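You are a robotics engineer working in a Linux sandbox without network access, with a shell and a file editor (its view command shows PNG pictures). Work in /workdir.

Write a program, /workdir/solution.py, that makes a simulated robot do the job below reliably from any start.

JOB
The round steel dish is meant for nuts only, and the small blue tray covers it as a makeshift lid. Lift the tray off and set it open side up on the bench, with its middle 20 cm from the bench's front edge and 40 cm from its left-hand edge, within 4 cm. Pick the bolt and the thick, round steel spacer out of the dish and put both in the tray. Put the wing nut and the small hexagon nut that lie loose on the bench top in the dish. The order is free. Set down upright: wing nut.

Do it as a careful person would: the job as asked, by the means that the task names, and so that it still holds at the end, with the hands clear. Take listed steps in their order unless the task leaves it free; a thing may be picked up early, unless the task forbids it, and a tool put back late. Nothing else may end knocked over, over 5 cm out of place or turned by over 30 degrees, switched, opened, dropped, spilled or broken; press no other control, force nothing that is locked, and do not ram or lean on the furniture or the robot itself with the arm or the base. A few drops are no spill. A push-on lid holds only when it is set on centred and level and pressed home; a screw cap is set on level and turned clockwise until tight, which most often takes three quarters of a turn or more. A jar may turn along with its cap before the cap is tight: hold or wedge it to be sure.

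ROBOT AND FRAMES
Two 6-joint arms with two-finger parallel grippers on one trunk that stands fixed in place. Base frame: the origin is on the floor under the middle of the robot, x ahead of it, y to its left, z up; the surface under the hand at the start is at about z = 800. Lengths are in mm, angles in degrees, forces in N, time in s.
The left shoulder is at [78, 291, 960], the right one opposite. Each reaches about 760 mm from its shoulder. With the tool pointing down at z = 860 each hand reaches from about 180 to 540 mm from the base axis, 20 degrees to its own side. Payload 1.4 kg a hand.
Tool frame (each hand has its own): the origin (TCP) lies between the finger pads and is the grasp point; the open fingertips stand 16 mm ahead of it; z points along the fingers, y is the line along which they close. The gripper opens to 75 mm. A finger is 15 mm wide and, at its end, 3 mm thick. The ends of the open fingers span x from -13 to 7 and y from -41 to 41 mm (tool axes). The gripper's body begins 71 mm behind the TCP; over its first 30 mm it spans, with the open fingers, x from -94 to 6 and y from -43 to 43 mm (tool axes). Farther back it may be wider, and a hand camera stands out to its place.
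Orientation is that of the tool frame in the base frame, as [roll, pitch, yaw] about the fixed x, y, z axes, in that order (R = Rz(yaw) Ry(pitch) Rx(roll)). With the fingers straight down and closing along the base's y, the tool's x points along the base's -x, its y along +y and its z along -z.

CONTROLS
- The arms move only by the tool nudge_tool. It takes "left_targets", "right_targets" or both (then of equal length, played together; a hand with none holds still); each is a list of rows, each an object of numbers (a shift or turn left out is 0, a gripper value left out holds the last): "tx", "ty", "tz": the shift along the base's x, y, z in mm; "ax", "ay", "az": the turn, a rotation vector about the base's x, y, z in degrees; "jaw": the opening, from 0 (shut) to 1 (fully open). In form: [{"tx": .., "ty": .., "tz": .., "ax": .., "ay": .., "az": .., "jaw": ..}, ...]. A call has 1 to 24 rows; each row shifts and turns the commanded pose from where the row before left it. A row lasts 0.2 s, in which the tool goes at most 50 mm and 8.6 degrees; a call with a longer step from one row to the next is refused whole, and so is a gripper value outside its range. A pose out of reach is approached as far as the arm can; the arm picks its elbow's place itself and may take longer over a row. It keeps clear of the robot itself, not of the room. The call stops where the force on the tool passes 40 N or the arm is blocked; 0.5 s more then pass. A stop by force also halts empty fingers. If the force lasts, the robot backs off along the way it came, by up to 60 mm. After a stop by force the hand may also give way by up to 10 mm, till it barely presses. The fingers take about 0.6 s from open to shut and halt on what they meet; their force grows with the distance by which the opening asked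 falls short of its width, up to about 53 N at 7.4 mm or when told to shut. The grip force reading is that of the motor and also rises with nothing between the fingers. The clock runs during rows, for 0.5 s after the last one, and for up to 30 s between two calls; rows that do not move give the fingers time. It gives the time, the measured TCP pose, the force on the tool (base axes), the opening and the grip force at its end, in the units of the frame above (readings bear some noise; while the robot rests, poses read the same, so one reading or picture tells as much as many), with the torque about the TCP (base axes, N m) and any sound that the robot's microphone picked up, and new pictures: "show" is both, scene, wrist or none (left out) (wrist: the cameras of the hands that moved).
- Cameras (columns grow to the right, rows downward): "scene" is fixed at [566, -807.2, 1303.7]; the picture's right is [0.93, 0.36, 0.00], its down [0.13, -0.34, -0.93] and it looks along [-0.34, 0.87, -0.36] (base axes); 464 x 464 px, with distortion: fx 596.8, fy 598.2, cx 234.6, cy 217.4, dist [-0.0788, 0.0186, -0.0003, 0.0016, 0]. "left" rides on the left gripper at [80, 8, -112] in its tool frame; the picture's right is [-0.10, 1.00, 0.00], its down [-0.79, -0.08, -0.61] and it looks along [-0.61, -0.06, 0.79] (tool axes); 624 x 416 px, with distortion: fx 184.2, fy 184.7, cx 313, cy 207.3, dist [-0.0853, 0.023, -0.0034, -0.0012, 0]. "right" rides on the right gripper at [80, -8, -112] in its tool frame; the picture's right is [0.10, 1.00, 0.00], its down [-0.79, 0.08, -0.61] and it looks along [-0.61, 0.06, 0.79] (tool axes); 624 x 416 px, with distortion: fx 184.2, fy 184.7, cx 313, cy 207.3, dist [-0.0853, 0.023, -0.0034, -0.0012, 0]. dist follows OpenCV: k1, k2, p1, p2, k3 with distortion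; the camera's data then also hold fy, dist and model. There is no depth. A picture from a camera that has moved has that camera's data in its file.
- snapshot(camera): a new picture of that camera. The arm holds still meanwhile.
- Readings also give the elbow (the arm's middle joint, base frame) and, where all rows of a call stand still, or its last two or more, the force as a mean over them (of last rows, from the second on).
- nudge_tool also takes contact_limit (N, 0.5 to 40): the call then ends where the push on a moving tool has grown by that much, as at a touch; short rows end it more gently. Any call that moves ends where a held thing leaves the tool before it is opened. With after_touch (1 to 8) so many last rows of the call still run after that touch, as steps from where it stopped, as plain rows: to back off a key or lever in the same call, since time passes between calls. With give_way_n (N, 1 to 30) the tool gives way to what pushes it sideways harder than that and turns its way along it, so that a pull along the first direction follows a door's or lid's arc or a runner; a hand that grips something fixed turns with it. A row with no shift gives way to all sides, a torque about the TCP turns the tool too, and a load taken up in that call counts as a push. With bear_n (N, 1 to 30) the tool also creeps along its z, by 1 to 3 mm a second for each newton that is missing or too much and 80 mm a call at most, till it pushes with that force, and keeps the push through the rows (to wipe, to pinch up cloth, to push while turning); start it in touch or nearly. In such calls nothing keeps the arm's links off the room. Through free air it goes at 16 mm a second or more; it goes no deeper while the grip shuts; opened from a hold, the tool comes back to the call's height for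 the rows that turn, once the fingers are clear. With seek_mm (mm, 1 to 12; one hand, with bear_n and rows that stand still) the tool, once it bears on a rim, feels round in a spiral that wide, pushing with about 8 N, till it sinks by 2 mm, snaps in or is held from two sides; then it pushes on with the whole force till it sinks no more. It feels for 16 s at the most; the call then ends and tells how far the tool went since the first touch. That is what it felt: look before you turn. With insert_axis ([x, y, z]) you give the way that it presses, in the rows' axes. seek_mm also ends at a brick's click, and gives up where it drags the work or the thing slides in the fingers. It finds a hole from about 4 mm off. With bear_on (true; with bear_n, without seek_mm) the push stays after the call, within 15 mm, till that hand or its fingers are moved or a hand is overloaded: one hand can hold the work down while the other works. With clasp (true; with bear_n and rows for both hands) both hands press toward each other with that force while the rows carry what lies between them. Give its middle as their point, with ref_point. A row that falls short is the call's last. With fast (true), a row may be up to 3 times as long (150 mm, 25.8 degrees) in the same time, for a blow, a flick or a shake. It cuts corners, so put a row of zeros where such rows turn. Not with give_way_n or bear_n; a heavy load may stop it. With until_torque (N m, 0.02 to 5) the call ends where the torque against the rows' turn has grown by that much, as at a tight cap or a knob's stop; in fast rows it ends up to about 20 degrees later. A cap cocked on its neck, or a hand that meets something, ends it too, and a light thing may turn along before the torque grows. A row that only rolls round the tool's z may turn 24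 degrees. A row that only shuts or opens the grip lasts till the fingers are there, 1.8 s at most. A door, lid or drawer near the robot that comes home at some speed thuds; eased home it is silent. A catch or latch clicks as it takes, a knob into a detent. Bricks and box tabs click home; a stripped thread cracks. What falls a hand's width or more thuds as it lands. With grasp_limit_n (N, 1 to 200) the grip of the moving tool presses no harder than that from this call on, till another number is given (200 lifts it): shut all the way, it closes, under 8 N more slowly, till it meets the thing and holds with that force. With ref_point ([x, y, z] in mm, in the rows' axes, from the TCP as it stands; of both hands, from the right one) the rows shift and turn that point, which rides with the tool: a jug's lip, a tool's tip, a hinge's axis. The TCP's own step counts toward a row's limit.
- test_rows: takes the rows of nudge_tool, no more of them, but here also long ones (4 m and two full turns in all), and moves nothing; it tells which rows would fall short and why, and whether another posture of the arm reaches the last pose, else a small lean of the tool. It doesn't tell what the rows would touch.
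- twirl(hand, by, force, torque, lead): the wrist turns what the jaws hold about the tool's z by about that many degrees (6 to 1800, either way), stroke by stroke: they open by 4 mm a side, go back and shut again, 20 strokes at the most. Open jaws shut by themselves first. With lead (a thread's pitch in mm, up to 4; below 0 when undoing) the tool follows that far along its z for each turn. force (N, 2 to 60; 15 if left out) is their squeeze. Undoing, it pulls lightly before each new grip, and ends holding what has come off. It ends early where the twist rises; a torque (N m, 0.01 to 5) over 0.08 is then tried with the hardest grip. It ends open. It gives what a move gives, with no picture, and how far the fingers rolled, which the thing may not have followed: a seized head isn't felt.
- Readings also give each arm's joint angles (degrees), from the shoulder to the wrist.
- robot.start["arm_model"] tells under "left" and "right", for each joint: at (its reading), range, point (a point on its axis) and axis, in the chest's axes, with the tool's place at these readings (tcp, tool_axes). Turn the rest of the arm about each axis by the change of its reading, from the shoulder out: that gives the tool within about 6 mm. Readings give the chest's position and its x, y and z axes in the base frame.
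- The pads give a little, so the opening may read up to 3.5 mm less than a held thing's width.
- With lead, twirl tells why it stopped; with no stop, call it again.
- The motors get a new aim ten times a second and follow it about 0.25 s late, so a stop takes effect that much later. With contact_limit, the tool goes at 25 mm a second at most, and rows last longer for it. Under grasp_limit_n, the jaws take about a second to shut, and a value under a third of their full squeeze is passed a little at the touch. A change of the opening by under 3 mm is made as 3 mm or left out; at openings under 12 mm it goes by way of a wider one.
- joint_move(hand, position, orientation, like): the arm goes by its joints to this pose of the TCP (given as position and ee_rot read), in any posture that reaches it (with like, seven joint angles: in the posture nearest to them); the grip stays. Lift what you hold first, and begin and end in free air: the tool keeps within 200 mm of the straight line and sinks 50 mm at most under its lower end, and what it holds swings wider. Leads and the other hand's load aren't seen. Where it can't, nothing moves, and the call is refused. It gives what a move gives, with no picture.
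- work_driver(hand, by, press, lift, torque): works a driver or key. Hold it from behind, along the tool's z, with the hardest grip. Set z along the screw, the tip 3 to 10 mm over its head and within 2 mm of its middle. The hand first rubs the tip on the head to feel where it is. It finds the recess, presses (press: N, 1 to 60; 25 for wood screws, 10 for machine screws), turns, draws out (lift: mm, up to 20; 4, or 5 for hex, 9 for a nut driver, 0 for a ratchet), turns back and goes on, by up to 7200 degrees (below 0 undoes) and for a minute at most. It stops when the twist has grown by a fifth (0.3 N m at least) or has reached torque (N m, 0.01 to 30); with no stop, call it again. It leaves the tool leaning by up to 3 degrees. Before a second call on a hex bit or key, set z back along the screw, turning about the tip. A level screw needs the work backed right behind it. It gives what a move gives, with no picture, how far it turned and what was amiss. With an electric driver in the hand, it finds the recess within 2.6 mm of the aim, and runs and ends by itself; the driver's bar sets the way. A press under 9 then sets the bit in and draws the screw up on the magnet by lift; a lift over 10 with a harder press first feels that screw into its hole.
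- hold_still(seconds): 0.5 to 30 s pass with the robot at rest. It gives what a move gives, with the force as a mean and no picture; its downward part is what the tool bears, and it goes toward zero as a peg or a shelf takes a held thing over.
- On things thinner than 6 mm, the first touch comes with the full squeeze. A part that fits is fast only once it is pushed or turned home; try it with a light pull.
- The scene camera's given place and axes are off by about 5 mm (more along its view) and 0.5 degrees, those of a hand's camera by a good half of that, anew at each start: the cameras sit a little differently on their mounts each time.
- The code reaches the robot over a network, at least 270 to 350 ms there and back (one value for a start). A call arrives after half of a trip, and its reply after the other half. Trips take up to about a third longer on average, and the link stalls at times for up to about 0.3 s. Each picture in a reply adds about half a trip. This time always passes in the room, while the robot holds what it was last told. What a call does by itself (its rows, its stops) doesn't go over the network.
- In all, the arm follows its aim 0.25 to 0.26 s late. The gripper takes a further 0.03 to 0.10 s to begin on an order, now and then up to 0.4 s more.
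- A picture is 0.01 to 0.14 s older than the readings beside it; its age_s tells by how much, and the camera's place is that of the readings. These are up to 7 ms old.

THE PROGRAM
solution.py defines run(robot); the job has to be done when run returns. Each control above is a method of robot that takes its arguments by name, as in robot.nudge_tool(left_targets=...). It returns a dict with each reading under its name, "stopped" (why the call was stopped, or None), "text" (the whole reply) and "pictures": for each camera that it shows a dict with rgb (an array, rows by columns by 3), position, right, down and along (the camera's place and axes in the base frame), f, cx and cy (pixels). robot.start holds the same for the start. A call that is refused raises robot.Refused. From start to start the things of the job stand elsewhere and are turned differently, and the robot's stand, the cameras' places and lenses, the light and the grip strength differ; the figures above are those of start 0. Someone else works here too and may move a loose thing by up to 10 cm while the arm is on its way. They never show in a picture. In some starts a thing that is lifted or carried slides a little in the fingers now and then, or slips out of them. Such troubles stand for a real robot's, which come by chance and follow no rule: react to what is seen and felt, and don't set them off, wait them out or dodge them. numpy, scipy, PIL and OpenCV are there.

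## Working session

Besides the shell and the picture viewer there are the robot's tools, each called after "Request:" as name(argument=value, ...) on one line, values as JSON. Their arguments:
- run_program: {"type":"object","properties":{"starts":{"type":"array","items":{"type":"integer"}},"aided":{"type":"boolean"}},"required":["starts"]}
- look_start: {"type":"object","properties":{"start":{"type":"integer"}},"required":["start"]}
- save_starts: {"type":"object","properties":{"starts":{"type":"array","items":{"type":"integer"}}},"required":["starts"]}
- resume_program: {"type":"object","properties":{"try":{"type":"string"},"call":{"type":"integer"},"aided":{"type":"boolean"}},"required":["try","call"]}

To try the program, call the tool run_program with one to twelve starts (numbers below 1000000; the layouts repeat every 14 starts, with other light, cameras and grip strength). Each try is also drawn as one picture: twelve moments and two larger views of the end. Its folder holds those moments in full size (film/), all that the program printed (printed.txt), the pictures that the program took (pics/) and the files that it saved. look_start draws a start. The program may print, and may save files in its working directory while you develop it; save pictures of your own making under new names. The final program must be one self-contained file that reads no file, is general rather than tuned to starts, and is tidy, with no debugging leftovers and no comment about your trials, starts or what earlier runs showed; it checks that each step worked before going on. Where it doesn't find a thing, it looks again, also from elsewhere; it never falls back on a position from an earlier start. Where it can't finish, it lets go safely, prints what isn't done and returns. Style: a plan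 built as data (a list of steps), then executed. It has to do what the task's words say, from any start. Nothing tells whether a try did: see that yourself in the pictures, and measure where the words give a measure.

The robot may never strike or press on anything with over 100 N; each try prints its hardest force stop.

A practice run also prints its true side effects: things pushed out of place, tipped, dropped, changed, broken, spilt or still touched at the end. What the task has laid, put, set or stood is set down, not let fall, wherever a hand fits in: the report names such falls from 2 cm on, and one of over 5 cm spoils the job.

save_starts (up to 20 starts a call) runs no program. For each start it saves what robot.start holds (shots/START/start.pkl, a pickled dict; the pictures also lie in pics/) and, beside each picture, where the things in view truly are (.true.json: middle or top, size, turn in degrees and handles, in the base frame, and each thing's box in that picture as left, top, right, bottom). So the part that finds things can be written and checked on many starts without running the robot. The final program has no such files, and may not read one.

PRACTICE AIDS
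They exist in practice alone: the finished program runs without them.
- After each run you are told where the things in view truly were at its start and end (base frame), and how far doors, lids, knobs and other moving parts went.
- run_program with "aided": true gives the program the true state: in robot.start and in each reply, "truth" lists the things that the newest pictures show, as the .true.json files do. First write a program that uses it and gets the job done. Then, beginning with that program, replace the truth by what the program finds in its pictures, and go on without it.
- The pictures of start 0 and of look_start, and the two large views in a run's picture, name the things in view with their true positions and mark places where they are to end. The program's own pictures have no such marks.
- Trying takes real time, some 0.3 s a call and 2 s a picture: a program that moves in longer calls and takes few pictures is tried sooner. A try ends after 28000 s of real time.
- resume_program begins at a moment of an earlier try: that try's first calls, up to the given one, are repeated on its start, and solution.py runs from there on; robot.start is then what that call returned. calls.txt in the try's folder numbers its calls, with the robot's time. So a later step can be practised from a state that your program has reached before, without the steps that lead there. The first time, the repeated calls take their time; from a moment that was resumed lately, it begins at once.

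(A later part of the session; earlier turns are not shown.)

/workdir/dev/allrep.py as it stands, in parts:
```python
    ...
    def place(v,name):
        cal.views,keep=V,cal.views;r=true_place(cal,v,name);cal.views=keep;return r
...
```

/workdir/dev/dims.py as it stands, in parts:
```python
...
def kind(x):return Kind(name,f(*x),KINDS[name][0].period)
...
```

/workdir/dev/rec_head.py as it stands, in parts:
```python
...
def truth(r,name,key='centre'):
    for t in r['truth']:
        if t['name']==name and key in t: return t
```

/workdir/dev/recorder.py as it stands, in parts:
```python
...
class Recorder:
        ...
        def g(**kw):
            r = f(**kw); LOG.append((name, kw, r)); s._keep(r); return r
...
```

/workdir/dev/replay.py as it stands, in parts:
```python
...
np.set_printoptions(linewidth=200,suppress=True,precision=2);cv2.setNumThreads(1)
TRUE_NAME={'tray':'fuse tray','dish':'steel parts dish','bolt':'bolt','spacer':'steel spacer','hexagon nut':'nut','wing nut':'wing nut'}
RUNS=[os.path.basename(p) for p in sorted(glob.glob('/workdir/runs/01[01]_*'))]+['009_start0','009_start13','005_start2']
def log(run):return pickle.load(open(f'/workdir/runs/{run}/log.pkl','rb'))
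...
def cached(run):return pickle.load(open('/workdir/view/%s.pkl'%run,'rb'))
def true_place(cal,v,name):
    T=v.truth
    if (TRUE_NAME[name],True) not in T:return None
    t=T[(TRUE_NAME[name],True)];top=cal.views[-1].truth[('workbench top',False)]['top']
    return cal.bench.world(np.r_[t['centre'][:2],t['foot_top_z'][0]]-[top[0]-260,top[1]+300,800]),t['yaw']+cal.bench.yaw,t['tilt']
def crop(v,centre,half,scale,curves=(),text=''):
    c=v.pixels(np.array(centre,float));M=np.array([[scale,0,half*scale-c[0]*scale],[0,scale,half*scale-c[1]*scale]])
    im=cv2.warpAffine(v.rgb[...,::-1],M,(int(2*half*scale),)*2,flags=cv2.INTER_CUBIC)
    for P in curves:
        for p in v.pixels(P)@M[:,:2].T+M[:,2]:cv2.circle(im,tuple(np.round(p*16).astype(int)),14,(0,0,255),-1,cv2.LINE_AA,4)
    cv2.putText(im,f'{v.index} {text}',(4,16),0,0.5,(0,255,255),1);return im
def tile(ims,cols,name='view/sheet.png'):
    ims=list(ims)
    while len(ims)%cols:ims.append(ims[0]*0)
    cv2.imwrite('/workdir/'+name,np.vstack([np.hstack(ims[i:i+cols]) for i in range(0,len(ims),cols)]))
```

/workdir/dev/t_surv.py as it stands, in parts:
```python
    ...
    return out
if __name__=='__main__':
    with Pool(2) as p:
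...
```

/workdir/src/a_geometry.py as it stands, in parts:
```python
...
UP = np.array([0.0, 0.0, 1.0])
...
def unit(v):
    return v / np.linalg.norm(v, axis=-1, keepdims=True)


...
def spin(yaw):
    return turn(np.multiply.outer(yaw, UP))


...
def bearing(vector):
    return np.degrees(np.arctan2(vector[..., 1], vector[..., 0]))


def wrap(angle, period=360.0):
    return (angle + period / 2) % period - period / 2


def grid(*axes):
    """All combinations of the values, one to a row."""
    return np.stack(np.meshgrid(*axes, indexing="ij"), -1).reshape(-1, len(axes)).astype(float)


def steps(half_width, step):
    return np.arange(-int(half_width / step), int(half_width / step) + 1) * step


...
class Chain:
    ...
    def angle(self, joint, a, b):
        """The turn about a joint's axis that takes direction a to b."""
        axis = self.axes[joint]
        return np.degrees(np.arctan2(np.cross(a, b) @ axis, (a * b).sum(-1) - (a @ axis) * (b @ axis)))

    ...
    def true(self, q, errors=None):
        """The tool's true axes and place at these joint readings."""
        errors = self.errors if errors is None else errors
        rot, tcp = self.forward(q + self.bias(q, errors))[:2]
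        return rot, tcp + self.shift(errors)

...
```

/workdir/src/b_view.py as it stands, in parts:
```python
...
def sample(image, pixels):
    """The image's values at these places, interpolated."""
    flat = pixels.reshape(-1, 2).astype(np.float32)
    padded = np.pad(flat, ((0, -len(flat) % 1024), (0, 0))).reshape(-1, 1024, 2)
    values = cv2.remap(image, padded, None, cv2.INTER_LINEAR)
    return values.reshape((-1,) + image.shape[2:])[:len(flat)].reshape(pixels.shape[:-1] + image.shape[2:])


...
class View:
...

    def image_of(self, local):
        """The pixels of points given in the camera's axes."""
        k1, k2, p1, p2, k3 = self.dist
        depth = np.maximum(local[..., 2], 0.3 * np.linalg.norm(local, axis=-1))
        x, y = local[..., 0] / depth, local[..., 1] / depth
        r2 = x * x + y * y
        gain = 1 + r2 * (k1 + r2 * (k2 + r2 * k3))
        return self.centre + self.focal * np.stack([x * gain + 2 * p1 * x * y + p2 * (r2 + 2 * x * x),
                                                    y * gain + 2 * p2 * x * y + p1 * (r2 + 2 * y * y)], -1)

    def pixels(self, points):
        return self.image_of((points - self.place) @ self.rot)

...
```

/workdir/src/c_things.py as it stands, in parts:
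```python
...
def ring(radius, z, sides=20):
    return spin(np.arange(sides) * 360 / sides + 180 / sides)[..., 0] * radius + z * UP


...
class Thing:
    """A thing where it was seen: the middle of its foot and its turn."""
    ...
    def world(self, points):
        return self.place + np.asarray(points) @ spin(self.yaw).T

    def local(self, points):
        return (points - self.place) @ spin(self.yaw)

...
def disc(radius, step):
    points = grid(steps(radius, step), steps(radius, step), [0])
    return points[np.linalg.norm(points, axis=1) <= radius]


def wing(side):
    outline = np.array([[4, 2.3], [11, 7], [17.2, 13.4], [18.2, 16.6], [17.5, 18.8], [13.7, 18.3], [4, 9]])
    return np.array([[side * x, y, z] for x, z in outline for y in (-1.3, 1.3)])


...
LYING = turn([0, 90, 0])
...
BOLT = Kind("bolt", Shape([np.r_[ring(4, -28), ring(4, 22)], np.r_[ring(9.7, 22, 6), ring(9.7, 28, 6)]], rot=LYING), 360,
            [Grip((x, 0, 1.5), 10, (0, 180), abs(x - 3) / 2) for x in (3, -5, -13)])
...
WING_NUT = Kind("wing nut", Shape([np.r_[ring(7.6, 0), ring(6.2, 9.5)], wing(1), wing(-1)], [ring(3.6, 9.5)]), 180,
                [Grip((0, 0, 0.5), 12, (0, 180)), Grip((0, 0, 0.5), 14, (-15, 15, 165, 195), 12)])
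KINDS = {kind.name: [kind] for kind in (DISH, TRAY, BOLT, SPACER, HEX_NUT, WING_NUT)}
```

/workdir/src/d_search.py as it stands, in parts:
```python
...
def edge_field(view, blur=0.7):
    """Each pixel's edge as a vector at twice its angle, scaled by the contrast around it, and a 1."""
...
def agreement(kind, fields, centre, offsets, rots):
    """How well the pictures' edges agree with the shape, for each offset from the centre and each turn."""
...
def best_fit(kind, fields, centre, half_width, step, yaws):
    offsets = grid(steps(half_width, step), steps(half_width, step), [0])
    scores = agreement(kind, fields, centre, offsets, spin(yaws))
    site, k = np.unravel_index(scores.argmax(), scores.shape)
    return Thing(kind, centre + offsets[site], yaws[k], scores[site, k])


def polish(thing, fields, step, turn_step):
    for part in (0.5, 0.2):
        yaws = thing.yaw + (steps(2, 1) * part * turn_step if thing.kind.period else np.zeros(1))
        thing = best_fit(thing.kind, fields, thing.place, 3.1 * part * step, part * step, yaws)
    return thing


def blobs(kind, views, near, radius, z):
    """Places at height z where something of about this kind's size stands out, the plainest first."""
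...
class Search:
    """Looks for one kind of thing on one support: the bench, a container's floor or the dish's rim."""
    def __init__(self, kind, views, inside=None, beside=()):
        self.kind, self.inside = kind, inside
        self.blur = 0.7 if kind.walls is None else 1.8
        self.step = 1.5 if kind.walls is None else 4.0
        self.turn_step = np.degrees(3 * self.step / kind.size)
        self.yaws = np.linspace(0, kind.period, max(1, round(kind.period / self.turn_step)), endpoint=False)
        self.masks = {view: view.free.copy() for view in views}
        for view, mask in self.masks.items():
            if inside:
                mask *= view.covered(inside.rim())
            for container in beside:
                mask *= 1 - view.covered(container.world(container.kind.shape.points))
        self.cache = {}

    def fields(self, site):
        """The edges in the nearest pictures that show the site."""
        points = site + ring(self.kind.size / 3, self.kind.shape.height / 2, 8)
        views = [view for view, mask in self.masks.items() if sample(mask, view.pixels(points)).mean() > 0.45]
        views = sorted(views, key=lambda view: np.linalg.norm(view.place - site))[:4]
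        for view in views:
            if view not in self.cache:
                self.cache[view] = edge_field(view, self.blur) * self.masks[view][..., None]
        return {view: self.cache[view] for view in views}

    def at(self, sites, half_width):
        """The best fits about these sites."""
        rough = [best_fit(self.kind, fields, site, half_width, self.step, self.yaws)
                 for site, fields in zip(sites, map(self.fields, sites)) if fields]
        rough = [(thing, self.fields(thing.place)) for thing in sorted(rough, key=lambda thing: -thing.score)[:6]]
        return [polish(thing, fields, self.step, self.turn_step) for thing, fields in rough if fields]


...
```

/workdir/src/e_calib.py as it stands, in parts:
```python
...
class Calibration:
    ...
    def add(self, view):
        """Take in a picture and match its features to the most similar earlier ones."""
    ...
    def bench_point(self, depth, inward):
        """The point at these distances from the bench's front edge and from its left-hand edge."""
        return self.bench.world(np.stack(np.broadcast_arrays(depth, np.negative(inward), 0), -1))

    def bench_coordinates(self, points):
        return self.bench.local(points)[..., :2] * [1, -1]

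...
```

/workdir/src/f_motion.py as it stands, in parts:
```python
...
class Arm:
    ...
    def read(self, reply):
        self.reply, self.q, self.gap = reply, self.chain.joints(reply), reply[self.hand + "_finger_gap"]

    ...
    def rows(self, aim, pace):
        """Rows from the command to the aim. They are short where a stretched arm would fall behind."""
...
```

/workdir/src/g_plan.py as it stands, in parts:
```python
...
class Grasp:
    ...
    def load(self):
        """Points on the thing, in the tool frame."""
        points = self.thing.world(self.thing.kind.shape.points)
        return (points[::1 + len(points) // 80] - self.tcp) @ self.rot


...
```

View /workdir/view/sheet.png

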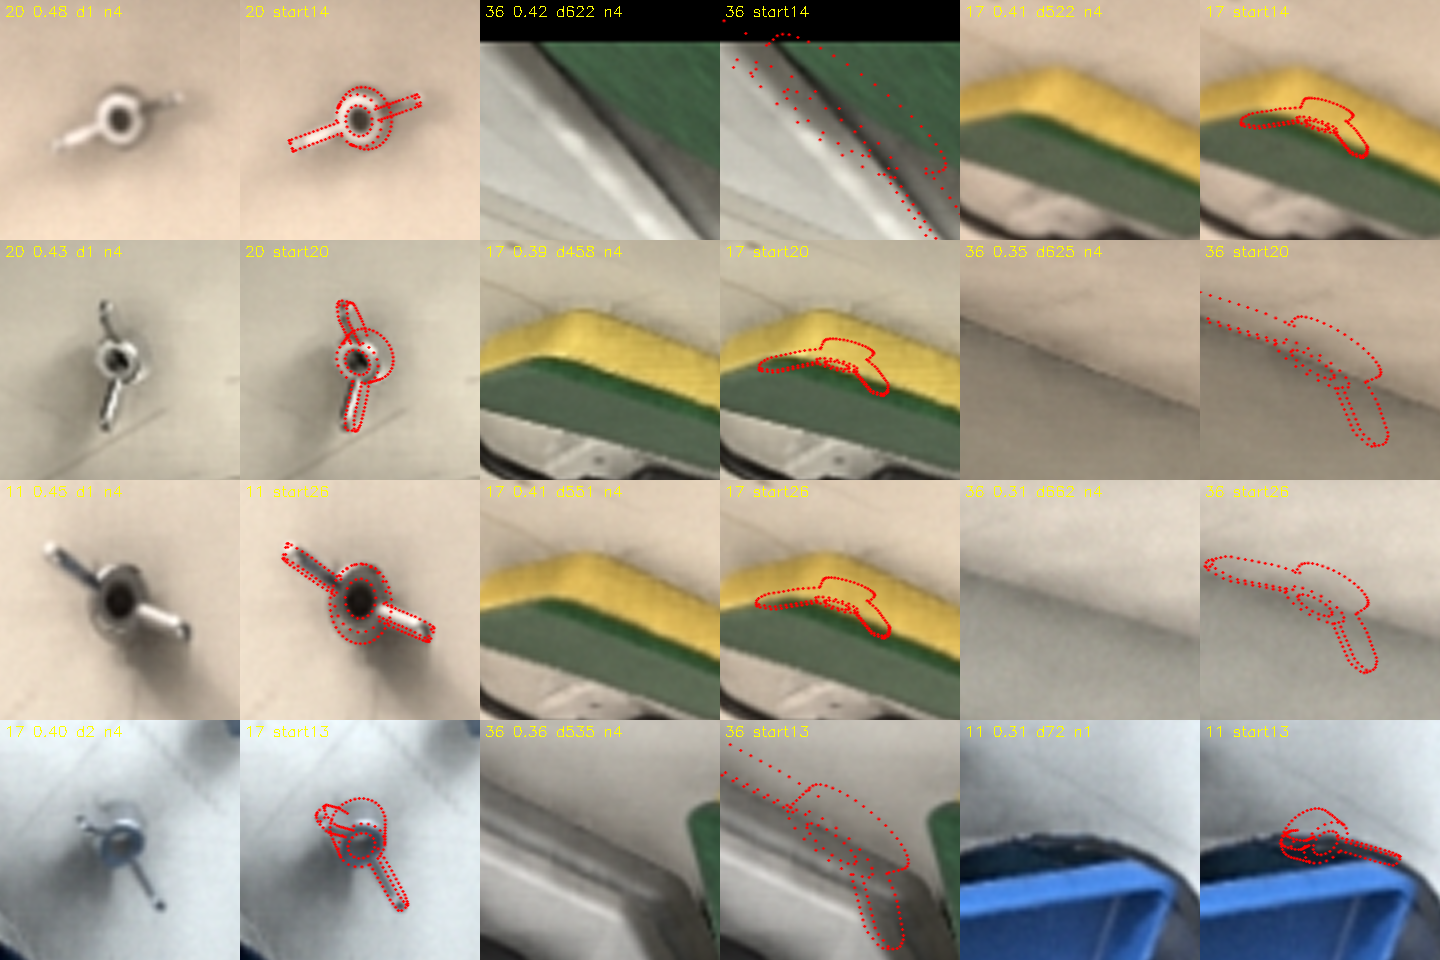

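```bash
cd /workdir && python3 - <<'EOF'
p='/workdir/src/d_search.py';s=open(p).read()
s=s.replace("np.degrees(3 * self.step / kind.size)","np.degrees(4 * self.step / kind.size)")
s=s.replace('''        views = [view for view, mask in self.masks.items() if sample(mask, view.pixels(points)).mean() > 0.45]
        views = sorted(views, key=lambda view: np.linalg.norm(view.place - site))[:4]
''','''        views = [view for view, mask in self.masks.items() if sample(mask, view.pixels(points)).mean() > 0.45]
        views = sorted(views, key=lambda view: view.coarseness(site))[:4]
        views = [view for view in views if view.coarseness(site) < min(900, 2 * views[0].coarseness(site))]
''')
open(p,'w').write(s)
p='/workdir/src/b_view.py';s=open(p).read()
s=s.replace('''    def image_of(self, local):''','''    def coarseness(self, point):
        """How poorly the point shows: its distance, and more where the look is flat or far off the middle."""
        sight = point - self.place
        return np.linalg.norm(sight) / max(0.01, -unit(sight)[2] * np.sqrt(max(0.0, unit(sight) @ self.rot[:, 2])))

    def image_of(self, local):''')
open(p,'w').write(s)
EOF
cd dev && cat > bench1.py <<'EOF'
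# collect true and false candidates
from replay import *
from multiprocessing import Pool
SMALL=('bolt','spacer','hexagon nut','wing nut')
def one(run):
    cal=cached(run);V=cal.views;rng=np.random.default_rng(1);out=[]
    def ok(S):
        d,i=cal.bench_coordinates(S).T;return S[(d>-5)&(d<470)&(i>-5)&(i<700)]
    same=lambda a,b:all(a.truth.get((TRUE_NAME[n],True),{}).get('centre')==b.truth.get((TRUE_NAME[n],True),{}).get('centre') for n in TRUE_NAME)
    pairs=[[a,b] for a,b in zip(V[12:],V[13:]) if a.gap>70 and b.gap>70 and same(a,b)]
    singles=[[v] for v in V[12:] if not v.held and v.gap<70]
    groups=[V[:12]]+[pairs[k] for k in rng.permutation(len(pairs))[:3]]+singles[:10]
    for W in groups:
        v=W[-1];T={n:true_place(cal,v,n) for n in TRUE_NAME}
        if T['tray'][2]>2 or T['tray'][0][2]<790:continue
        con={n:Thing(KINDS[n][0],*T[n][:2]) for n in('tray','dish')}
        tcp=v.chain.true(v.q)[1];under=tcp*[1,1,0]+800*UP
        ahead=v.place+v.rot[:,2]*(810-v.place[2])/v.rot[2,2]
        near,radius=(cal.bench_point(235,300),450) if len(W)==12 else (ahead,170) if len(W)==2 else (under,45)
        for name in SMALL:
            k=KINDS[name][0]
            for sup in(None,'dish','tray'):
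                if sup is None:
                    s=Search(k,W,beside=con.values());S=ok(blobs(k,W,near,radius,800))[:50 if len(W)==12 else 25]
                    if len(W)==1:S=near+disc(radius,15)
                else:
                    if len(W)==12 or (sup=='dish' and T['tray'][0][2]>830):continue
                    s=Search(k,W,inside=con[sup]);c=con[sup]
                    S=c.world((disc(50,15) if sup=='dish' else grid(steps(60,15),steps(30,15),[0]))+c.kind.floor*UP);S=S[np.linalg.norm(S-near,axis=1)<radius]
                G=[]
                for t in sorted(s.at(S,7.6),key=lambda t:-t.score):
                    if all(np.linalg.norm(t.place-g.place)>6 or abs(wrap(t.yaw-g.yaw,k.period or 1))>30 for g in G):G.append(t)
                for t in G[:4]:
                    d={n:np.linalg.norm((t.place-T[n][0])[:2]) for n in SMALL if T[n]};w=min(d,key=d.get)
                    what=w if d[w]<(35 if w=='bolt' else 22) else 'none'
                    if name in d and d[name]<6 and abs(t.place[2]-T[name][0][2])<2.5 and abs(wrap(t.yaw-T[name][1],min(k.period or 1,180)))<17:what='TRUE' if T[name][2]<4 else 'tilted'
                    elif what==name:what='self'
                    out.append(dict(run=run,name=name,sup=sup,n=len(W),views=[V.index(x) for x in s.fields(t.place)],place=t.place,yaw=t.yaw,score=t.score,what=what,con={n:(c.place,c.yaw) for n,c in con.items()},err=d.get(name)))
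    return out
if __name__=='__main__':
    with Pool(2) as p:R=sum(p.map(one,RUNS,1),[])
    pickle.dump(R,open('/workdir/view/cands.pkl','wb'))
    for name in SMALL:
        for n in(12,2,1):
            r=[x for x in R if x['name']==name and x['n']==n];t=[x['score'] for x in r if x['what']=='TRUE'] or [0]
            print(name,n,len(t),np.percentile(t,[0,5,25,50]),{w:round(max(x['score'] for x in r if x['what']==w),2) for w in {x['what'] for x in r}-{'TRUE'}})
EOF
export OMP_NUM_THREADS=1 OPENBLAS_NUM_THREADS=1; time python3 bench1.py
```

```text
bolt 12 1 [0. 0. 0. 0.] {'none': np.float64(0.63)}
bolt 2 14 [0.29 0.29 0.32 0.4 ] {'hexagon nut': np.float64(0.28), 'spacer': np.float64(0.28), 'wing nut': np.float64(0.37), 'none': np.float64(0.69), 'self': np.float64(0.51)}
bolt 1 35 [0.29 0.32 0.37 0.44] {'hexagon nut': np.float64(0.34), 'spacer': np.float64(0.33), 'wing nut': np.float64(0.3), 'none': np.float64(0.59), 'self': np.float64(0.54)}
spacer 12 1 [0. 0. 0. 0.] {'wing nut': np.float64(0.3), 'none': np.float64(0.47), 'hexagon nut': np.float64(0.43)}
spacer 2 8 [0.52 0.56 0.79 0.89] {'hexagon nut': np.float64(0.54), 'wing nut': np.float64(0.4), 'none': np.float64(0.5), 'self': np.float64(0.3), 'bolt': np.float64(0.36)}
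spacer 1 32 [0.25 0.42 0.7  0.84] {'hexagon nut': np.float64(0.53), 'wing nut': np.float64(0.42), 'none': np.float64(0.44), 'self': np.float64(0.4), 'bolt': np.float64(0.46)}
hexagon nut 12 17 [0.53 0.57 0.61 0.64] {'wing nut': np.float64(0.47), 'none': np.float64(0.48)}
hexagon nut 2 21 [0.39 0.4  0.46 0.56] {'spacer': np.float64(0.52), 'wing nut': np.float64(0.46), 'none': np.float64(0.52), 'self': np.float64(0.52), 'bolt': np.float64(0.44)}
hexagon nut 1 35 [0.31 0.41 0.51 0.56] {'spacer': np.float64(0.49), 'wing nut': np.float64(0.39), 'none': np.float64(0.42), 'self': np.float64(0.61), 'bolt': np.float64(0.49)}
wing nut 12 17 [0.42 0.43 0.48 0.49] {'none': np.float64(0.49)}
wing nut 2 16 [0.36 0.38 0.46 0.52] {'hexagon nut': np.float64(0.43), 'spacer': np.float64(0.25), 'none': np.float64(0.56), 'self': np.float64(0.5), 'bolt': np.float64(0.42)}
wing nut 1 23 [0.3  0.37 0.43 0.45] {'hexagon nut': np.float64(0.31), 'spacer': np.float64(0.33), 'none': np.float64(0.42), 'self': np.float64(0.26), 'bolt': np.float64(0.4)}
real	4m18.349s
user	7m48.863s
sys	0m13.627s
```

```bash
cd /workdir/dev && cat > bench2.py <<'EOF'
# features of the candidates
from replay import *
from multiprocessing import Pool
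R=pickle.load(open('/workdir/view/cands.pkl','rb'))
def feats(t,fields):
    k=t.kind;sh=k.shape;rot=spin(t.yaw);rows=[];inn=halo=nin=nh=0;hh=0;col=[];dk=[];ein=eh=0
    for v,E in fields.items():
        out,shown=sh.shown(t.local(v.place));P=t.world(sh.points[shown]);px=v.pixels(P);w=(v.pixels(P+sh.pieces[shown]@rot.T)-px)@[1,1j];L=abs(w)+1e-6;d=w**2/L**2
        f=sample(E,px);m=f[:,0]*d.real+f[:,1]*d.imag
        pm=np.r_[1]
        rows.append(np.c_[m*L,f[:,2]*L,np.angle(d),sh.points[shown][:,:2],(f[:,0]+0)*L,f[:,1]*L,d.real*L*f[:,2],d.imag*L*f[:,2]])
        ppm=v.focal[0]/np.linalg.norm(v.place-t.place)
        im=np.zeros(v.grey.shape,np.uint8)
        for hull in lumps(k):cv2.fillConvexPoly(im,cv2.convexHull(v.pixels(t.world(hull)).round().astype(np.int32)),1)
        dist=cv2.distanceTransform(1-im,cv2.DIST_L2,3);ok=E[...,2]>0
        a=(dist<=1)&ok;b=(dist>2)&(dist<2+6*ppm)&ok;mag=np.hypot(E[...,0],E[...,1])
        g=v.grad
        inn+=mag[a].sum();nin+=a.sum();halo+=mag[b].sum();nh+=b.sum();ein+=g[a].sum();eh+=g[b].sum()
        c=v.rgb[(dist==0)&ok].astype(float)
        if len(c):col.append(np.mean(np.ptp(c,axis=1)/(c.max(1)+20)))
    A=np.concatenate(rows);m,s=A[:,0],A[:,1]
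    def parts(idx,n):return np.sort([m[idx==i].sum()/(s[idx==i].sum()+10) for i in range(n)])
    ob=np.minimum(*[parts((((A[:,2]+o)%(2*np.pi))//(2*np.pi/3)).astype(int),3)[0] for o in(0,np.pi/3)])
    if k.name in('bolt','wing nut'):pp=parts(np.digitize(A[:,3],(-10,14) if k.name=='bolt' else(-8.5,8.5)),3)[0]
    else:pp=parts(((bearing(A[:,3:5])+180)//90%4).astype(int),4)[0]
    S=s.sum()+1e-6;centred=(m.sum()-(A[:,5].sum()*A[:,7].sum()+A[:,6].sum()*A[:,8].sum())/S)/(S+40)
    off=ring(0.3*k.size,0,24);prom=t.score-agreement(k,fields,t.place,off,rot[None]).max()
    return dict(score=t.score,ob=ob,pp=pp,centred=centred,prom=prom,halo=halo/(nh+1),inn=inn/(nin+1),ratio=np.log((ein/(nin+1)+1)/(eh/(nh+1)+1)),col=np.mean(col or [0]),seen=S)
def lumps(k):
    if k is BOLT:return [np.r_[ring(4,-28),ring(4,22)]@LYING.T+8.4*UP,np.r_[ring(9.7,22,6),ring(9.7,28,6)]@LYING.T+8.4*UP]
    if k is WING_NUT:return [np.r_[ring(7.6, 0), ring(6.2, 9.5)], wing(1), wing(-1)]
    return [k.shape.points]
def one(run):
    cal=cached(run);V=cal.views;out=[];EF={}
    for x in R:
        if x['run']!=run or not x['views']:continue
        k=KINDS[x['name']][0];con={n:Thing(KINDS[n][0],*c) for n,c in x['con'].items()};W=[V[i] for i in x['views']]
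        s=Search(k,W,inside=con[x['sup']]) if x['sup'] else Search(k,W,beside=con.values())
        for v in W:
            if v not in EF:
                EF[v]=edge_field(v);im=cv2.GaussianBlur(v.rgb.astype(np.float32),(0,0),0.7);v.grad=np.sqrt(sum((cv2.Scharr(im,-1,*o)/32)**2 for o in((1,0),(0,1))).mean(2))
        x['f']=feats(Thing(k,x['place'],x['yaw'],x['score']),{v:EF[v]*s.masks[v][...,None] for v in W});out.append(x)
    return out
if __name__=='__main__':
    with Pool(2) as p:R=sum(p.map(one,RUNS,1),[])
    pickle.dump(R,open('/workdir/view/feats.pkl','wb'))
EOF
cat > bench3.py <<'EOF'
import pickle,numpy as np
from scipy.optimize import minimize
np.set_printoptions(linewidth=200,suppress=True,precision=2)
R=pickle.load(open('/workdir/view/feats.pkl','rb'));K=[k for k in R[0]['f'] if k!='seen']
for name in('bolt','spacer','hexagon nut','wing nut'):
    r=[x for x in R if x['name']==name and x['what'] not in('self','tilted')];y=np.array([x['what']=='TRUE' for x in r]);X=np.array([[x['f'][k] for k in K] for x in r]);none=np.array([x['what']=='none' for x in r])
    print(name,y.sum(),none.sum(),(~y&~none).sum())
    for j,k in enumerate(K):print('  %-8s true'%k,np.percentile(X[y,j],[0,5,50,95,100]),'none',np.percentile(X[none,j],[0,5,50,95,99,100]),'other',np.percentile(X[~y&~none,j],[50,95,100]))
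    Z=np.c_[X,np.ones(len(X))];sg=2*y-1
    w=minimize(lambda w:np.logaddexp(0,-sg*(Z@w)).sum()+0.004*(w[:-1]**2).sum(),np.zeros(Z.shape[1])).x;print('  w',dict(zip(K+['1'],w.round(1).tolist())),'miss',((Z@w<0)&y).sum(),'false',((Z@w>0)&~y).sum())
EOF
export OMP_NUM_THREADS=1 OPENBLAS_NUM_THREADS=1; time python3 bench2.py && python3 bench3.py
```

```text
bolt 49 968 114
  score    true [0.29 0.3  0.43 0.6  0.67] none [0.06 0.16 0.27 0.49 0.59 0.69] other [0.23 0.32 0.37]
  ob       true [-0.02  0.    0.18  0.4   0.57] none [-0.59 -0.36 -0.1   0.17  0.31  0.46] other [0.01 0.18 0.24]
  pp       true [0.14 0.2  0.4  0.6  0.64] none [-0.34 -0.    0.16  0.44  0.59  0.71] other [0.13 0.31 0.37]
  centred  true [0.28 0.3  0.42 0.64 0.69] none [-0.01  0.04  0.21  0.44  0.54  0.69] other [0.25 0.35 0.48]
  prom     true [0.14 0.17 0.3  0.42 0.44] none [-0.17 -0.01  0.09  0.23  0.29  0.39] other [0.11 0.18 0.27]
  halo     true [0.17 0.27 0.42 0.6  0.67] none [0.06 0.28 0.51 0.71 0.79 0.9 ] other [0.5  0.62 0.66]
  inn      true [0.56 0.66 0.78 0.88 0.9 ] none [0.19 0.39 0.66 0.93 1.09 1.31] other [0.65 0.77 0.89]
  ratio    true [0.13 0.29 1.35 1.93 2.15] none [-0.72 -0.17  0.35  1.12  1.42  1.95] other [0.37 0.86 1.39]
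  col      true [0.04 0.05 0.11 0.23 0.28] none [0.02 0.03 0.11 0.5  0.56 0.59] other [0.08 0.16 0.25]
  w {'score': -8.6, 'ob': 9.6, 'pp': 5.1, 'centred': 7.7, 'prom': 25.6, 'halo': 3.2, 'inn': -5.3, 'ratio': 5.0, 'col': -8.8, '1': -9.3} miss 9 false 2
spacer 40 671 321
  score    true [0.25 0.5  0.85 0.99 1.05] none [-0.    0.07  0.19  0.4   0.45  0.5 ] other [0.24 0.43 0.54]
  ob       true [0.2  0.33 0.76 0.95 1.  ] none [-0.63 -0.3  -0.03  0.2   0.32  0.38] other [0.07 0.32 0.44]
  pp       true [0.15 0.23 0.72 0.88 0.93] none [-0.37 -0.18 -0.01  0.16  0.27  0.41] other [0.05 0.29 0.47]
  centred  true [0.25 0.49 0.85 0.97 1.05] none [-0.02  0.06  0.15  0.32  0.4   0.46] other [0.23 0.42 0.53]
  prom     true [-0.61  0.28  0.57  0.71  0.75] none [-0.17 -0.04  0.04  0.11  0.14  0.21] other [0.06 0.15 0.2 ]
  halo     true [0.28 0.29 0.51 0.6  0.61] none [0.07 0.25 0.51 0.74 0.82 0.91] other [0.5  0.65 0.73]
  inn      true [0.59 0.63 0.73 0.79 0.81] none [0.14 0.23 0.53 0.75 0.82 0.89] other [0.61 0.77 0.85]
  ratio    true [0.08 0.11 0.79 1.36 1.39] none [-0.87 -0.48 -0.01  0.5   0.9   1.08] other [0.39 1.19 1.8 ]
  col      true [0.03 0.03 0.12 0.34 0.43] none [0.01 0.03 0.12 0.54 0.59 0.61] other [0.1  0.46 0.58]
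  w {'score': 9.8, 'ob': 12.0, 'pp': 4.6, 'centred': 8.3, 'prom': -9.3, 'halo': -7.5, 'inn': 4.4, 'ratio': -3.0, 'col': -5.9, '1': -11.5} miss 4 false 0
hexagon nut 73 617 288
  score    true [0.31 0.4  0.61 0.77 0.84] none [0.04 0.09 0.21 0.37 0.46 0.52] other [0.27 0.46 0.52]
  ob       true [0.06 0.16 0.45 0.66 0.69] none [-0.63 -0.39 -0.06  0.16  0.26  0.33] other [0.05 0.34 0.38]
  pp       true [0.02 0.16 0.43 0.65 0.77] none [-0.37 -0.17 -0.    0.2   0.26  0.34] other [0.05 0.32 0.4 ]
  centred  true [0.3  0.38 0.56 0.73 0.79] none [0.02 0.07 0.16 0.29 0.35 0.41] other [0.26 0.44 0.5 ]
  prom     true [0.17 0.22 0.37 0.48 0.51] none [-0.22 -0.01  0.05  0.14  0.2   0.25] other [0.09 0.22 0.3 ]
  halo     true [0.18 0.31 0.52 0.65 0.72] none [0.05 0.25 0.52 0.75 0.88 0.93] other [0.56 0.69 0.76]
  inn      true [0.68 0.73 0.82 0.9  0.92] none [0.16 0.26 0.55 0.79 0.84 0.88] other [0.64 0.81 0.87]
  ratio    true [0.74 0.84 1.14 1.53 1.74] none [-1.11 -0.5   0.02  0.73  1.21  1.59] other [0.16 0.95 1.3 ]
  col      true [0.02 0.03 0.08 0.16 0.19] none [0.01 0.03 0.12 0.53 0.58 0.61] other [0.1  0.47 0.62]
  w {'score': 7.8, 'ob': 6.8, 'pp': -2.5, 'centred': 4.3, 'prom': 13.6, 'halo': -4.1, 'inn': 6.7, 'ratio': 4.5, 'col': -4.6, '1': -17.0} miss 4 false 3
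wing nut 56 817 262
  score    true [0.3  0.38 0.48 0.6  0.67] none [0.05 0.11 0.25 0.38 0.46 0.56] other [0.24 0.35 0.43]
  ob       true [-0.08  0.07  0.34  0.49  0.71] none [-0.73 -0.5  -0.16  0.1   0.21  0.28] other [-0.06  0.19  0.34]
  pp       true [-0.03  0.02  0.3   0.62  0.72] none [-0.26  0.    0.11  0.28  0.34  0.42] other [0.11 0.26 0.35]
  centred  true [0.3  0.31 0.45 0.64 0.71] none [-0.02  0.02  0.1   0.29  0.36  0.47] other [0.19 0.32 0.37]
  prom     true [0.17 0.23 0.34 0.47 0.49] none [-0.13 -0.02  0.05  0.15  0.19  0.27] other [0.09 0.19 0.23]
  halo     true [0.21 0.26 0.42 0.61 0.65] none [0.08 0.28 0.53 0.71 0.78 0.86] other [0.52 0.67 0.76]
  inn      true [0.68 0.77 0.87 0.97 0.99] none [0.16 0.36 0.67 0.92 1.04 1.13] other [0.7  0.8  0.96]
  ratio    true [0.88 0.97 1.32 1.76 1.97] none [-0.87 -0.15  0.33  0.95  1.26  1.48] other [0.51 1.17 1.55]
  col      true [0.02 0.02 0.07 0.13 0.16] none [0.01 0.03 0.12 0.48 0.55 0.61] other [0.09 0.31 0.57]
  w {'score': 13.5, 'ob': 9.8, 'pp': 5.8, 'centred': 10.6, 'prom': 9.6, 'halo': -3.0, 'inn': 4.8, 'ratio': 7.3, 'col': -6.9, '1': -22.4} miss 0 false 0
real	0m38.129s
user	1m5.864s
sys	0m2.478s
```

```bash
cd /workdir/dev && cat > z7.py <<'EOF'
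from replay import *
R=pickle.load(open('/workdir/view/feats.pkl','rb'));ims=[];C={}
q=lambda x:eval(sys.argv[1],dict(x['f']))
for name in('bolt','spacer','hexagon nut','wing nut'):
    r=sorted([x for x in R if x['name']==name and x['what'] not in('self','tilted')],key=q)
    T=[x for x in r if x['what']=='TRUE'];F=[x for x in r[::-1] if x['what']!='TRUE']
    print(name,np.round([q(x) for x in T[:10]],2),[(round(float(q(x)),2),x['what'][:3],x['n']) for x in F[:8]])
    for x in T[:4]+F[:4]:
        v=cached(x['run']).views[x['views'][0]];k=KINDS[name][0];t=Thing(k,x['place'],x['yaw']);h=30 if name!='bolt' else 45
        P=t.world(k.shape.points[k.shape.shown(t.local(v.place))[1]])[::3]
        ims.append(crop(v,t.place+7*UP,h,110/h,[P],f"{x['run'][9:]} {q(x):.2f} {x['what'][:4]} n{x['n']}"))
tile(ims,8)
EOF
python3 z7.py 'prom+0.1*ratio+0.3*ob' && echo ok
```

```text
bolt [0.23 0.27 0.28 0.29 0.29 0.3  0.32 0.34 0.34 0.35] [(0.44, 'non', 2), (0.4, 'non', 1), (0.4, 'non', 2), (0.39, 'non', 2), (0.39, 'non', 2), (0.38, 'non', 2), (0.38, 'non', 1), (0.37, 'non', 1)]
spacer [-0.44 -0.38  0.47  0.5   0.52  0.55  0.56  0.6   0.65  0.65] [(0.41, 'hex', 2), (0.37, 'hex', 2), (0.37, 'hex', 2), (0.37, 'hex', 1), (0.37, 'hex', 12), (0.37, 'hex', 1), (0.36, 'hex', 1), (0.36, 'hex', 1)]
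hexagon nut [0.27 0.36 0.39 0.41 0.42 0.42 0.42 0.44 0.44 0.45] [(0.51, 'win', 12), (0.47, 'win', 12), (0.44, 'win', 12), (0.42, 'win', 12), (0.42, 'win', 12), (0.41, 'non', 1), (0.41, 'win', 12), (0.41, 'win', 12)]
wing nut [0.32 0.35 0.38 0.39 0.41 0.44 0.46 0.46 0.46 0.47] [(0.37, 'hex', 1), (0.35, 'non', 1), (0.34, 'hex', 1), (0.34, 'spa', 1), (0.32, 'spa', 1), (0.31, 'spa', 1), (0.31, 'hex', 2), (0.31, 'hex', 1)]
ok
```

View /workdir/view/sheet.png

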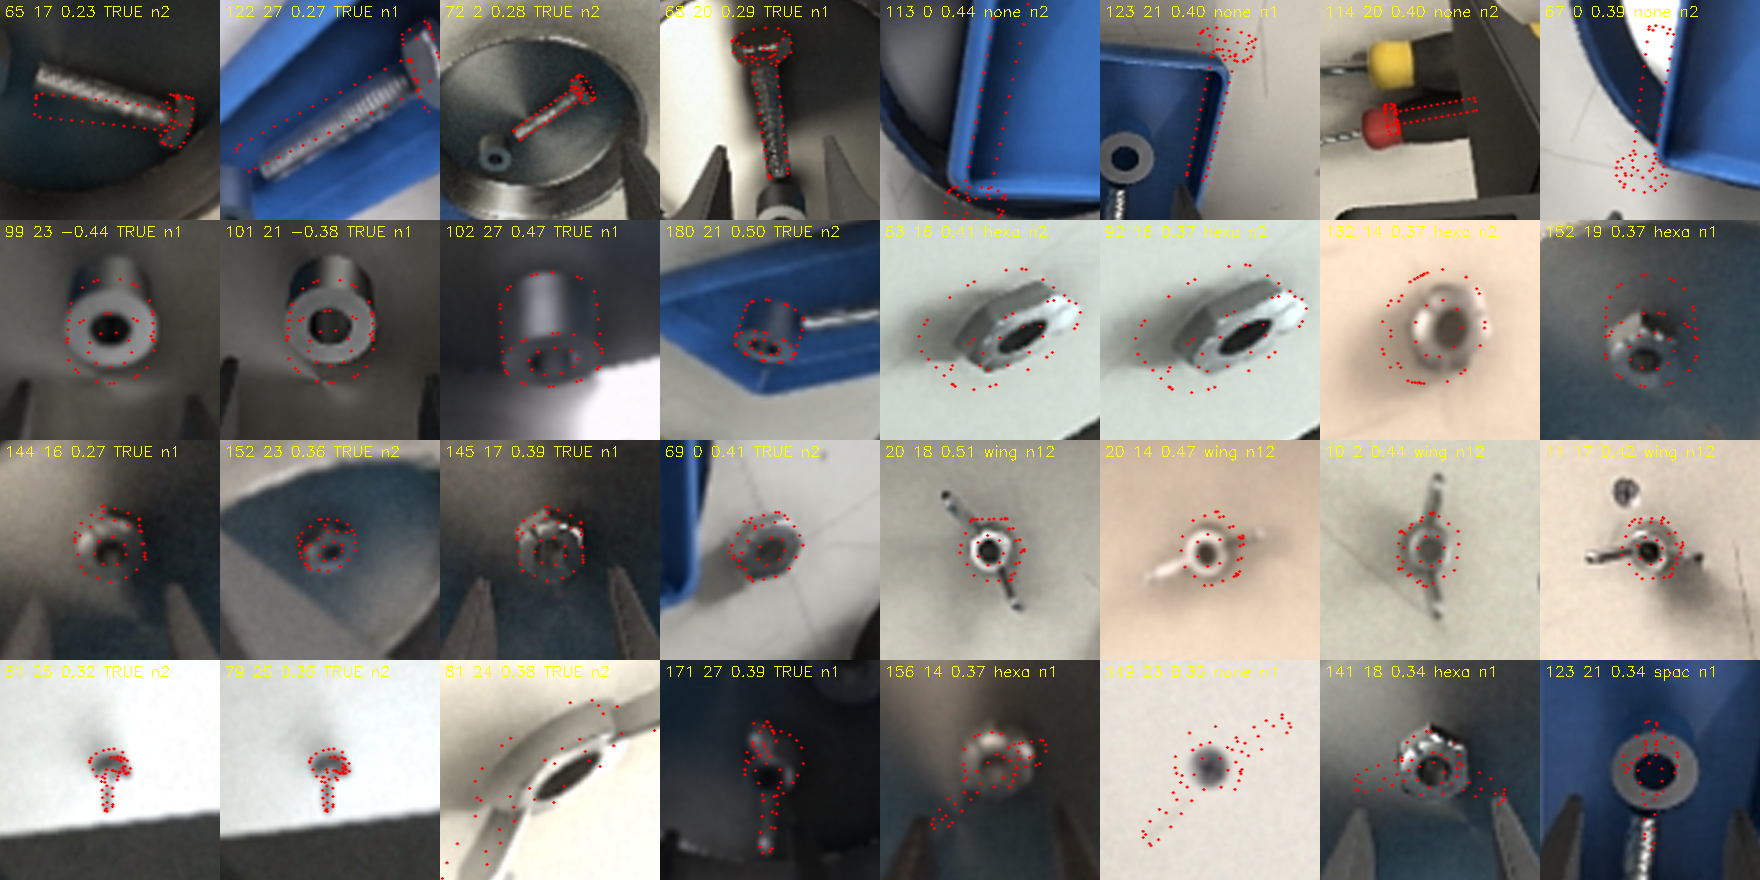

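```bash
cd /workdir/dev && cat > bench4.py <<'EOF'
# re-score the candidates with other edge measures
from replay import *
import replay
from multiprocessing import Pool
R=[x for x in pickle.load(open('/workdir/view/feats.pkl','rb')) if x['what'] not in('self','tilted') and (x['what']=='TRUE' or x['score']>0.27 or x['f']['prom']>0.13)]
seen=set();Q=[]
for x in sorted(R,key=lambda x:-x['score']):
    key=(x['run'],x['name'],x['n'],x['views'][0])
    if x['what']=='TRUE':
        if key in seen:continue
        seen.add(key)
    Q.append(x)
R=Q
def field(v,own=.3,wide=1.75,k=2,c=.5,blur=.7,log=0,**_):
    image=v.rgb.astype(np.float32)
    image = cv2.GaussianBlur(image, (0, 0), blur)
    if log:image=(image+10)**(1-log)*128**log/(1-log)
    dx, dy = (cv2.Scharr(image, -1, *order) / 32 for order in ((1, 0), (0, 1)))
    energy = (dx * dx + dy * dy).mean(2)
    scale = own * energy + (1 - own) * cv2.GaussianBlur(energy*v.free, (0, 0), wide) + k * np.median(energy) + c
    return np.dstack([(dy * dy - dx * dx).mean(2) / scale, -2 * (dx * dy).mean(2) / scale, np.ones_like(scale)]).astype(np.float32)
def one(run):
    cal=cached(run);V=cal.views;out=[[] for _ in SPECS];EF={}
    for x in R:
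        if x['run']!=run:continue
        k=KINDS[x['name']][0];con={n:Thing(KINDS[n][0],*c) for n,c in x['con'].items()};W=[V[i] for i in x['views']]
        s=Search(k,W,inside=con[x['sup']]) if x['sup'] else Search(k,W,beside=con.values())
        for j,spec in enumerate(SPECS):
            for v in W:
                if (v,j) not in EF:EF[v,j]=field(v,**spec).astype(np.float16)
            F={v:cv2.multiply(EF[v,j].astype(np.float32),cv2.merge([s.masks[v]]*3)) for v in W};PAR['len']=spec.get('len',40)
            t=best_fit(k,F,x['place'],4.6 if x['what']=='TRUE' else 1.6,1.5,x['yaw']+(steps(5,5) if k.period else np.zeros(1)));t=polish(t,F,1.5,5)
            proms=[t.score-f(agreement(k,F,t.place,ring(r,0,24),spin(t.yaw)[None])) for r,f in((0.3*k.size,np.max),(7,np.max),(7,np.mean))]
            tp=true_place(cal,W[0],x['name'])
            out[j].append((x['name'],x['what'],t.score,*proms,np.linalg.norm((t.place-tp[0])[:2]) if tp else 0))
    return out
SPECS=[eval('dict(%s)'%a) for a in sys.argv[1:]]
if __name__=='__main__':
    with Pool(2) as p:O=p.map(one,RUNS,1)
    for j,spec in enumerate(SPECS):
        r=sum((o[j] for o in O),[]);print(spec)
        for name in('bolt','spacer','hexagon nut','wing nut'):
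            T=np.array([x[2:] for x in r if x[0]==name and x[1]=='TRUE']);F=np.array([x[2:] for x in r if x[0]==name and x[1]!='TRUE']);s='  %-4s err %.2f'%(name[:4],np.sqrt((T[:,4]**2).mean()))
            for i in(0,1,2,3):
                a,b=np.percentile(T[:,i],[4,50]),np.sort(F[:,i])[[-6,-1]];s+=' | %.2f %.2f f %.2f %.2f inv %4.1f'%(*a,*b,(F[:,i,None]>T[:,i]).sum()/len(T))
            print(s)
EOF
export OMP_NUM_THREADS=1 OPENBLAS_NUM_THREADS=1; time python3 bench4.py '' 'wide=5' 'own=0.1,wide=3' 'k=6,c=4' 'blur=0.5' 'log=0.5'
```

```text
{}
  bolt err 3.00 | 0.30 0.43 f 0.63 0.69 inv 158.9 | 0.17 0.31 f 0.34 0.39 inv 30.3 | 0.08 0.18 f 0.20 0.24 inv 43.3 | 0.20 0.33 f 0.51 0.53 inv 129.0
  spac err 2.54 | 0.54 0.87 f 0.54 0.58 inv  0.4 | 0.34 0.58 f 0.18 0.22 inv  0.0 | 0.37 0.61 f 0.19 0.23 inv  0.0 | 0.49 0.75 f 0.41 0.42 inv  0.0
  hexa err 1.65 | 0.40 0.61 f 0.51 0.52 inv 10.4 | 0.22 0.37 f 0.26 0.30 inv  2.9 | 0.25 0.42 f 0.31 0.36 inv  4.1 | 0.39 0.56 f 0.43 0.49 inv  4.0
  wing err 1.85 | 0.37 0.48 f 0.49 0.57 inv 14.6 | 0.24 0.34 f 0.23 0.29 inv  1.3 | 0.21 0.36 f 0.19 0.27 inv  0.6 | 0.34 0.46 f 0.34 0.36 inv  1.1
{'wide': 5}
  bolt err 3.14 | 0.34 0.46 f 0.80 0.87 inv 212.8 | 0.20 0.32 f 0.45 0.50 inv 51.1 | 0.09 0.19 f 0.28 0.31 inv 59.9 | 0.23 0.35 f 0.69 0.80 inv 192.9
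  spac err 2.53 | 0.56 0.98 f 0.59 0.69 inv  2.0 | 0.30 0.67 f 0.23 0.27 inv  0.0 | 0.34 0.70 f 0.25 0.28 inv  0.0 | 0.51 0.86 f 0.46 0.53 inv  0.8
  hexa err 1.66 | 0.49 0.73 f 0.59 0.67 inv 11.1 | 0.27 0.43 f 0.32 0.37 inv  2.7 | 0.31 0.52 f 0.38 0.45 inv  4.9 | 0.47 0.66 f 0.54 0.59 inv  5.2
  wing err 1.87 | 0.45 0.57 f 0.64 0.70 inv 20.2 | 0.27 0.44 f 0.30 0.35 inv  1.3 | 0.26 0.44 f 0.23 0.29 inv  0.6 | 0.43 0.57 f 0.45 0.50 inv  2.1
{'own': 0.1, 'wide': 3}
  bolt err 3.11 | 0.38 0.51 f 0.95 0.99 inv 215.7 | 0.23 0.38 f 0.54 0.64 inv 54.1 | 0.11 0.21 f 0.36 0.41 inv 71.5 | 0.25 0.40 f 0.82 0.89 inv 201.2
  spac err 2.54 | 0.67 1.16 f 0.65 0.77 inv  0.9 | 0.41 0.81 f 0.26 0.30 inv  0.0 | 0.43 0.85 f 0.27 0.31 inv  0.0 | 0.61 1.02 f 0.54 0.61 inv  0.3
  hexa err 1.65 | 0.53 0.79 f 0.69 0.76 inv 13.5 | 0.31 0.48 f 0.34 0.40 inv  2.4 | 0.35 0.58 f 0.40 0.47 inv  4.5 | 0.53 0.73 f 0.63 0.66 inv  6.8
  wing err 1.76 | 0.49 0.62 f 0.72 0.85 inv 17.2 | 0.30 0.48 f 0.33 0.57 inv  3.5 | 0.29 0.48 f 0.28 0.33 inv  1.1 | 0.46 0.61 f 0.49 0.74 inv  3.7
{'k': 6, 'c': 4}
  bolt err 3.06 | 0.28 0.41 f 0.58 0.68 inv 136.4 | 0.16 0.29 f 0.31 0.41 inv 29.4 | 0.07 0.17 f 0.20 0.23 inv 40.7 | 0.19 0.32 f 0.48 0.53 inv 126.3
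  spac err 2.54 | 0.47 0.82 f 0.48 0.53 inv  0.8 | 0.29 0.56 f 0.17 0.22 inv  0.0 | 0.31 0.59 f 0.18 0.23 inv  0.0 | 0.42 0.71 f 0.37 0.39 inv  0.1
  hexa err 1.63 | 0.39 0.57 f 0.47 0.51 inv 10.4 | 0.22 0.36 f 0.26 0.30 inv  3.2 | 0.22 0.42 f 0.31 0.35 inv  4.7 | 0.38 0.54 f 0.42 0.45 inv  4.6
  wing err 1.85 | 0.37 0.46 f 0.48 0.54 inv 12.0 | 0.22 0.34 f 0.23 0.28 inv  1.3 | 0.20 0.35 f 0.18 0.26 inv  0.6 | 0.33 0.45 f 0.33 0.35 inv  1.0
{'blur': 0.5}
  bolt err 2.98 | 0.30 0.43 f 0.64 0.69 inv 163.4 | 0.18 0.31 f 0.35 0.40 inv 31.4 | 0.09 0.18 f 0.22 0.25 inv 40.1 | 0.20 0.32 f 0.52 0.55 inv 136.7
  spac err 2.53 | 0.57 0.89 f 0.53 0.58 inv  0.3 | 0.36 0.60 f 0.18 0.22 inv  0.0 | 0.39 0.64 f 0.20 0.24 inv  0.0 | 0.52 0.77 f 0.41 0.43 inv  0.0
  hexa err 1.64 | 0.42 0.63 f 0.50 0.52 inv  7.5 | 0.22 0.39 f 0.28 0.30 inv  2.1 | 0.27 0.44 f 0.29 0.36 inv  2.7 | 0.42 0.57 f 0.42 0.50 inv  2.5
  wing err 1.79 | 0.38 0.49 f 0.48 0.57 inv 12.1 | 0.24 0.36 f 0.24 0.32 inv  1.1 | 0.23 0.37 f 0.19 0.25 inv  0.5 | 0.35 0.46 f 0.33 0.37 inv  0.8
{'log': 0.5}
  bolt err 3.03 | 0.31 0.46 f 0.65 0.70 inv 125.9 | 0.18 0.32 f 0.32 0.39 inv 24.7 | 0.08 0.19 f 0.20 0.23 inv 38.0 | 0.22 0.36 f 0.51 0.57 inv 102.9
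  spac err 2.52 | 0.56 0.85 f 0.52 0.59 inv  0.3 | 0.35 0.56 f 0.19 0.20 inv  0.0 | 0.38 0.58 f 0.20 0.23 inv  0.0 | 0.51 0.71 f 0.40 0.43 inv  0.0
  hexa err 1.64 | 0.40 0.61 f 0.49 0.51 inv  7.2 | 0.21 0.38 f 0.25 0.29 inv  2.2 | 0.26 0.43 f 0.30 0.33 inv  2.9 | 0.40 0.56 f 0.41 0.49 inv  2.6
  wing err 1.82 | 0.37 0.47 f 0.50 0.56 inv 14.2 | 0.24 0.36 f 0.23 0.30 inv  1.4 | 0.22 0.36 f 0.19 0.27 inv  0.7 | 0.33 0.45 f 0.34 0.36 inv  0.8
real	1m44.716s
user	3m10.593s
sys	0m8.272s
```

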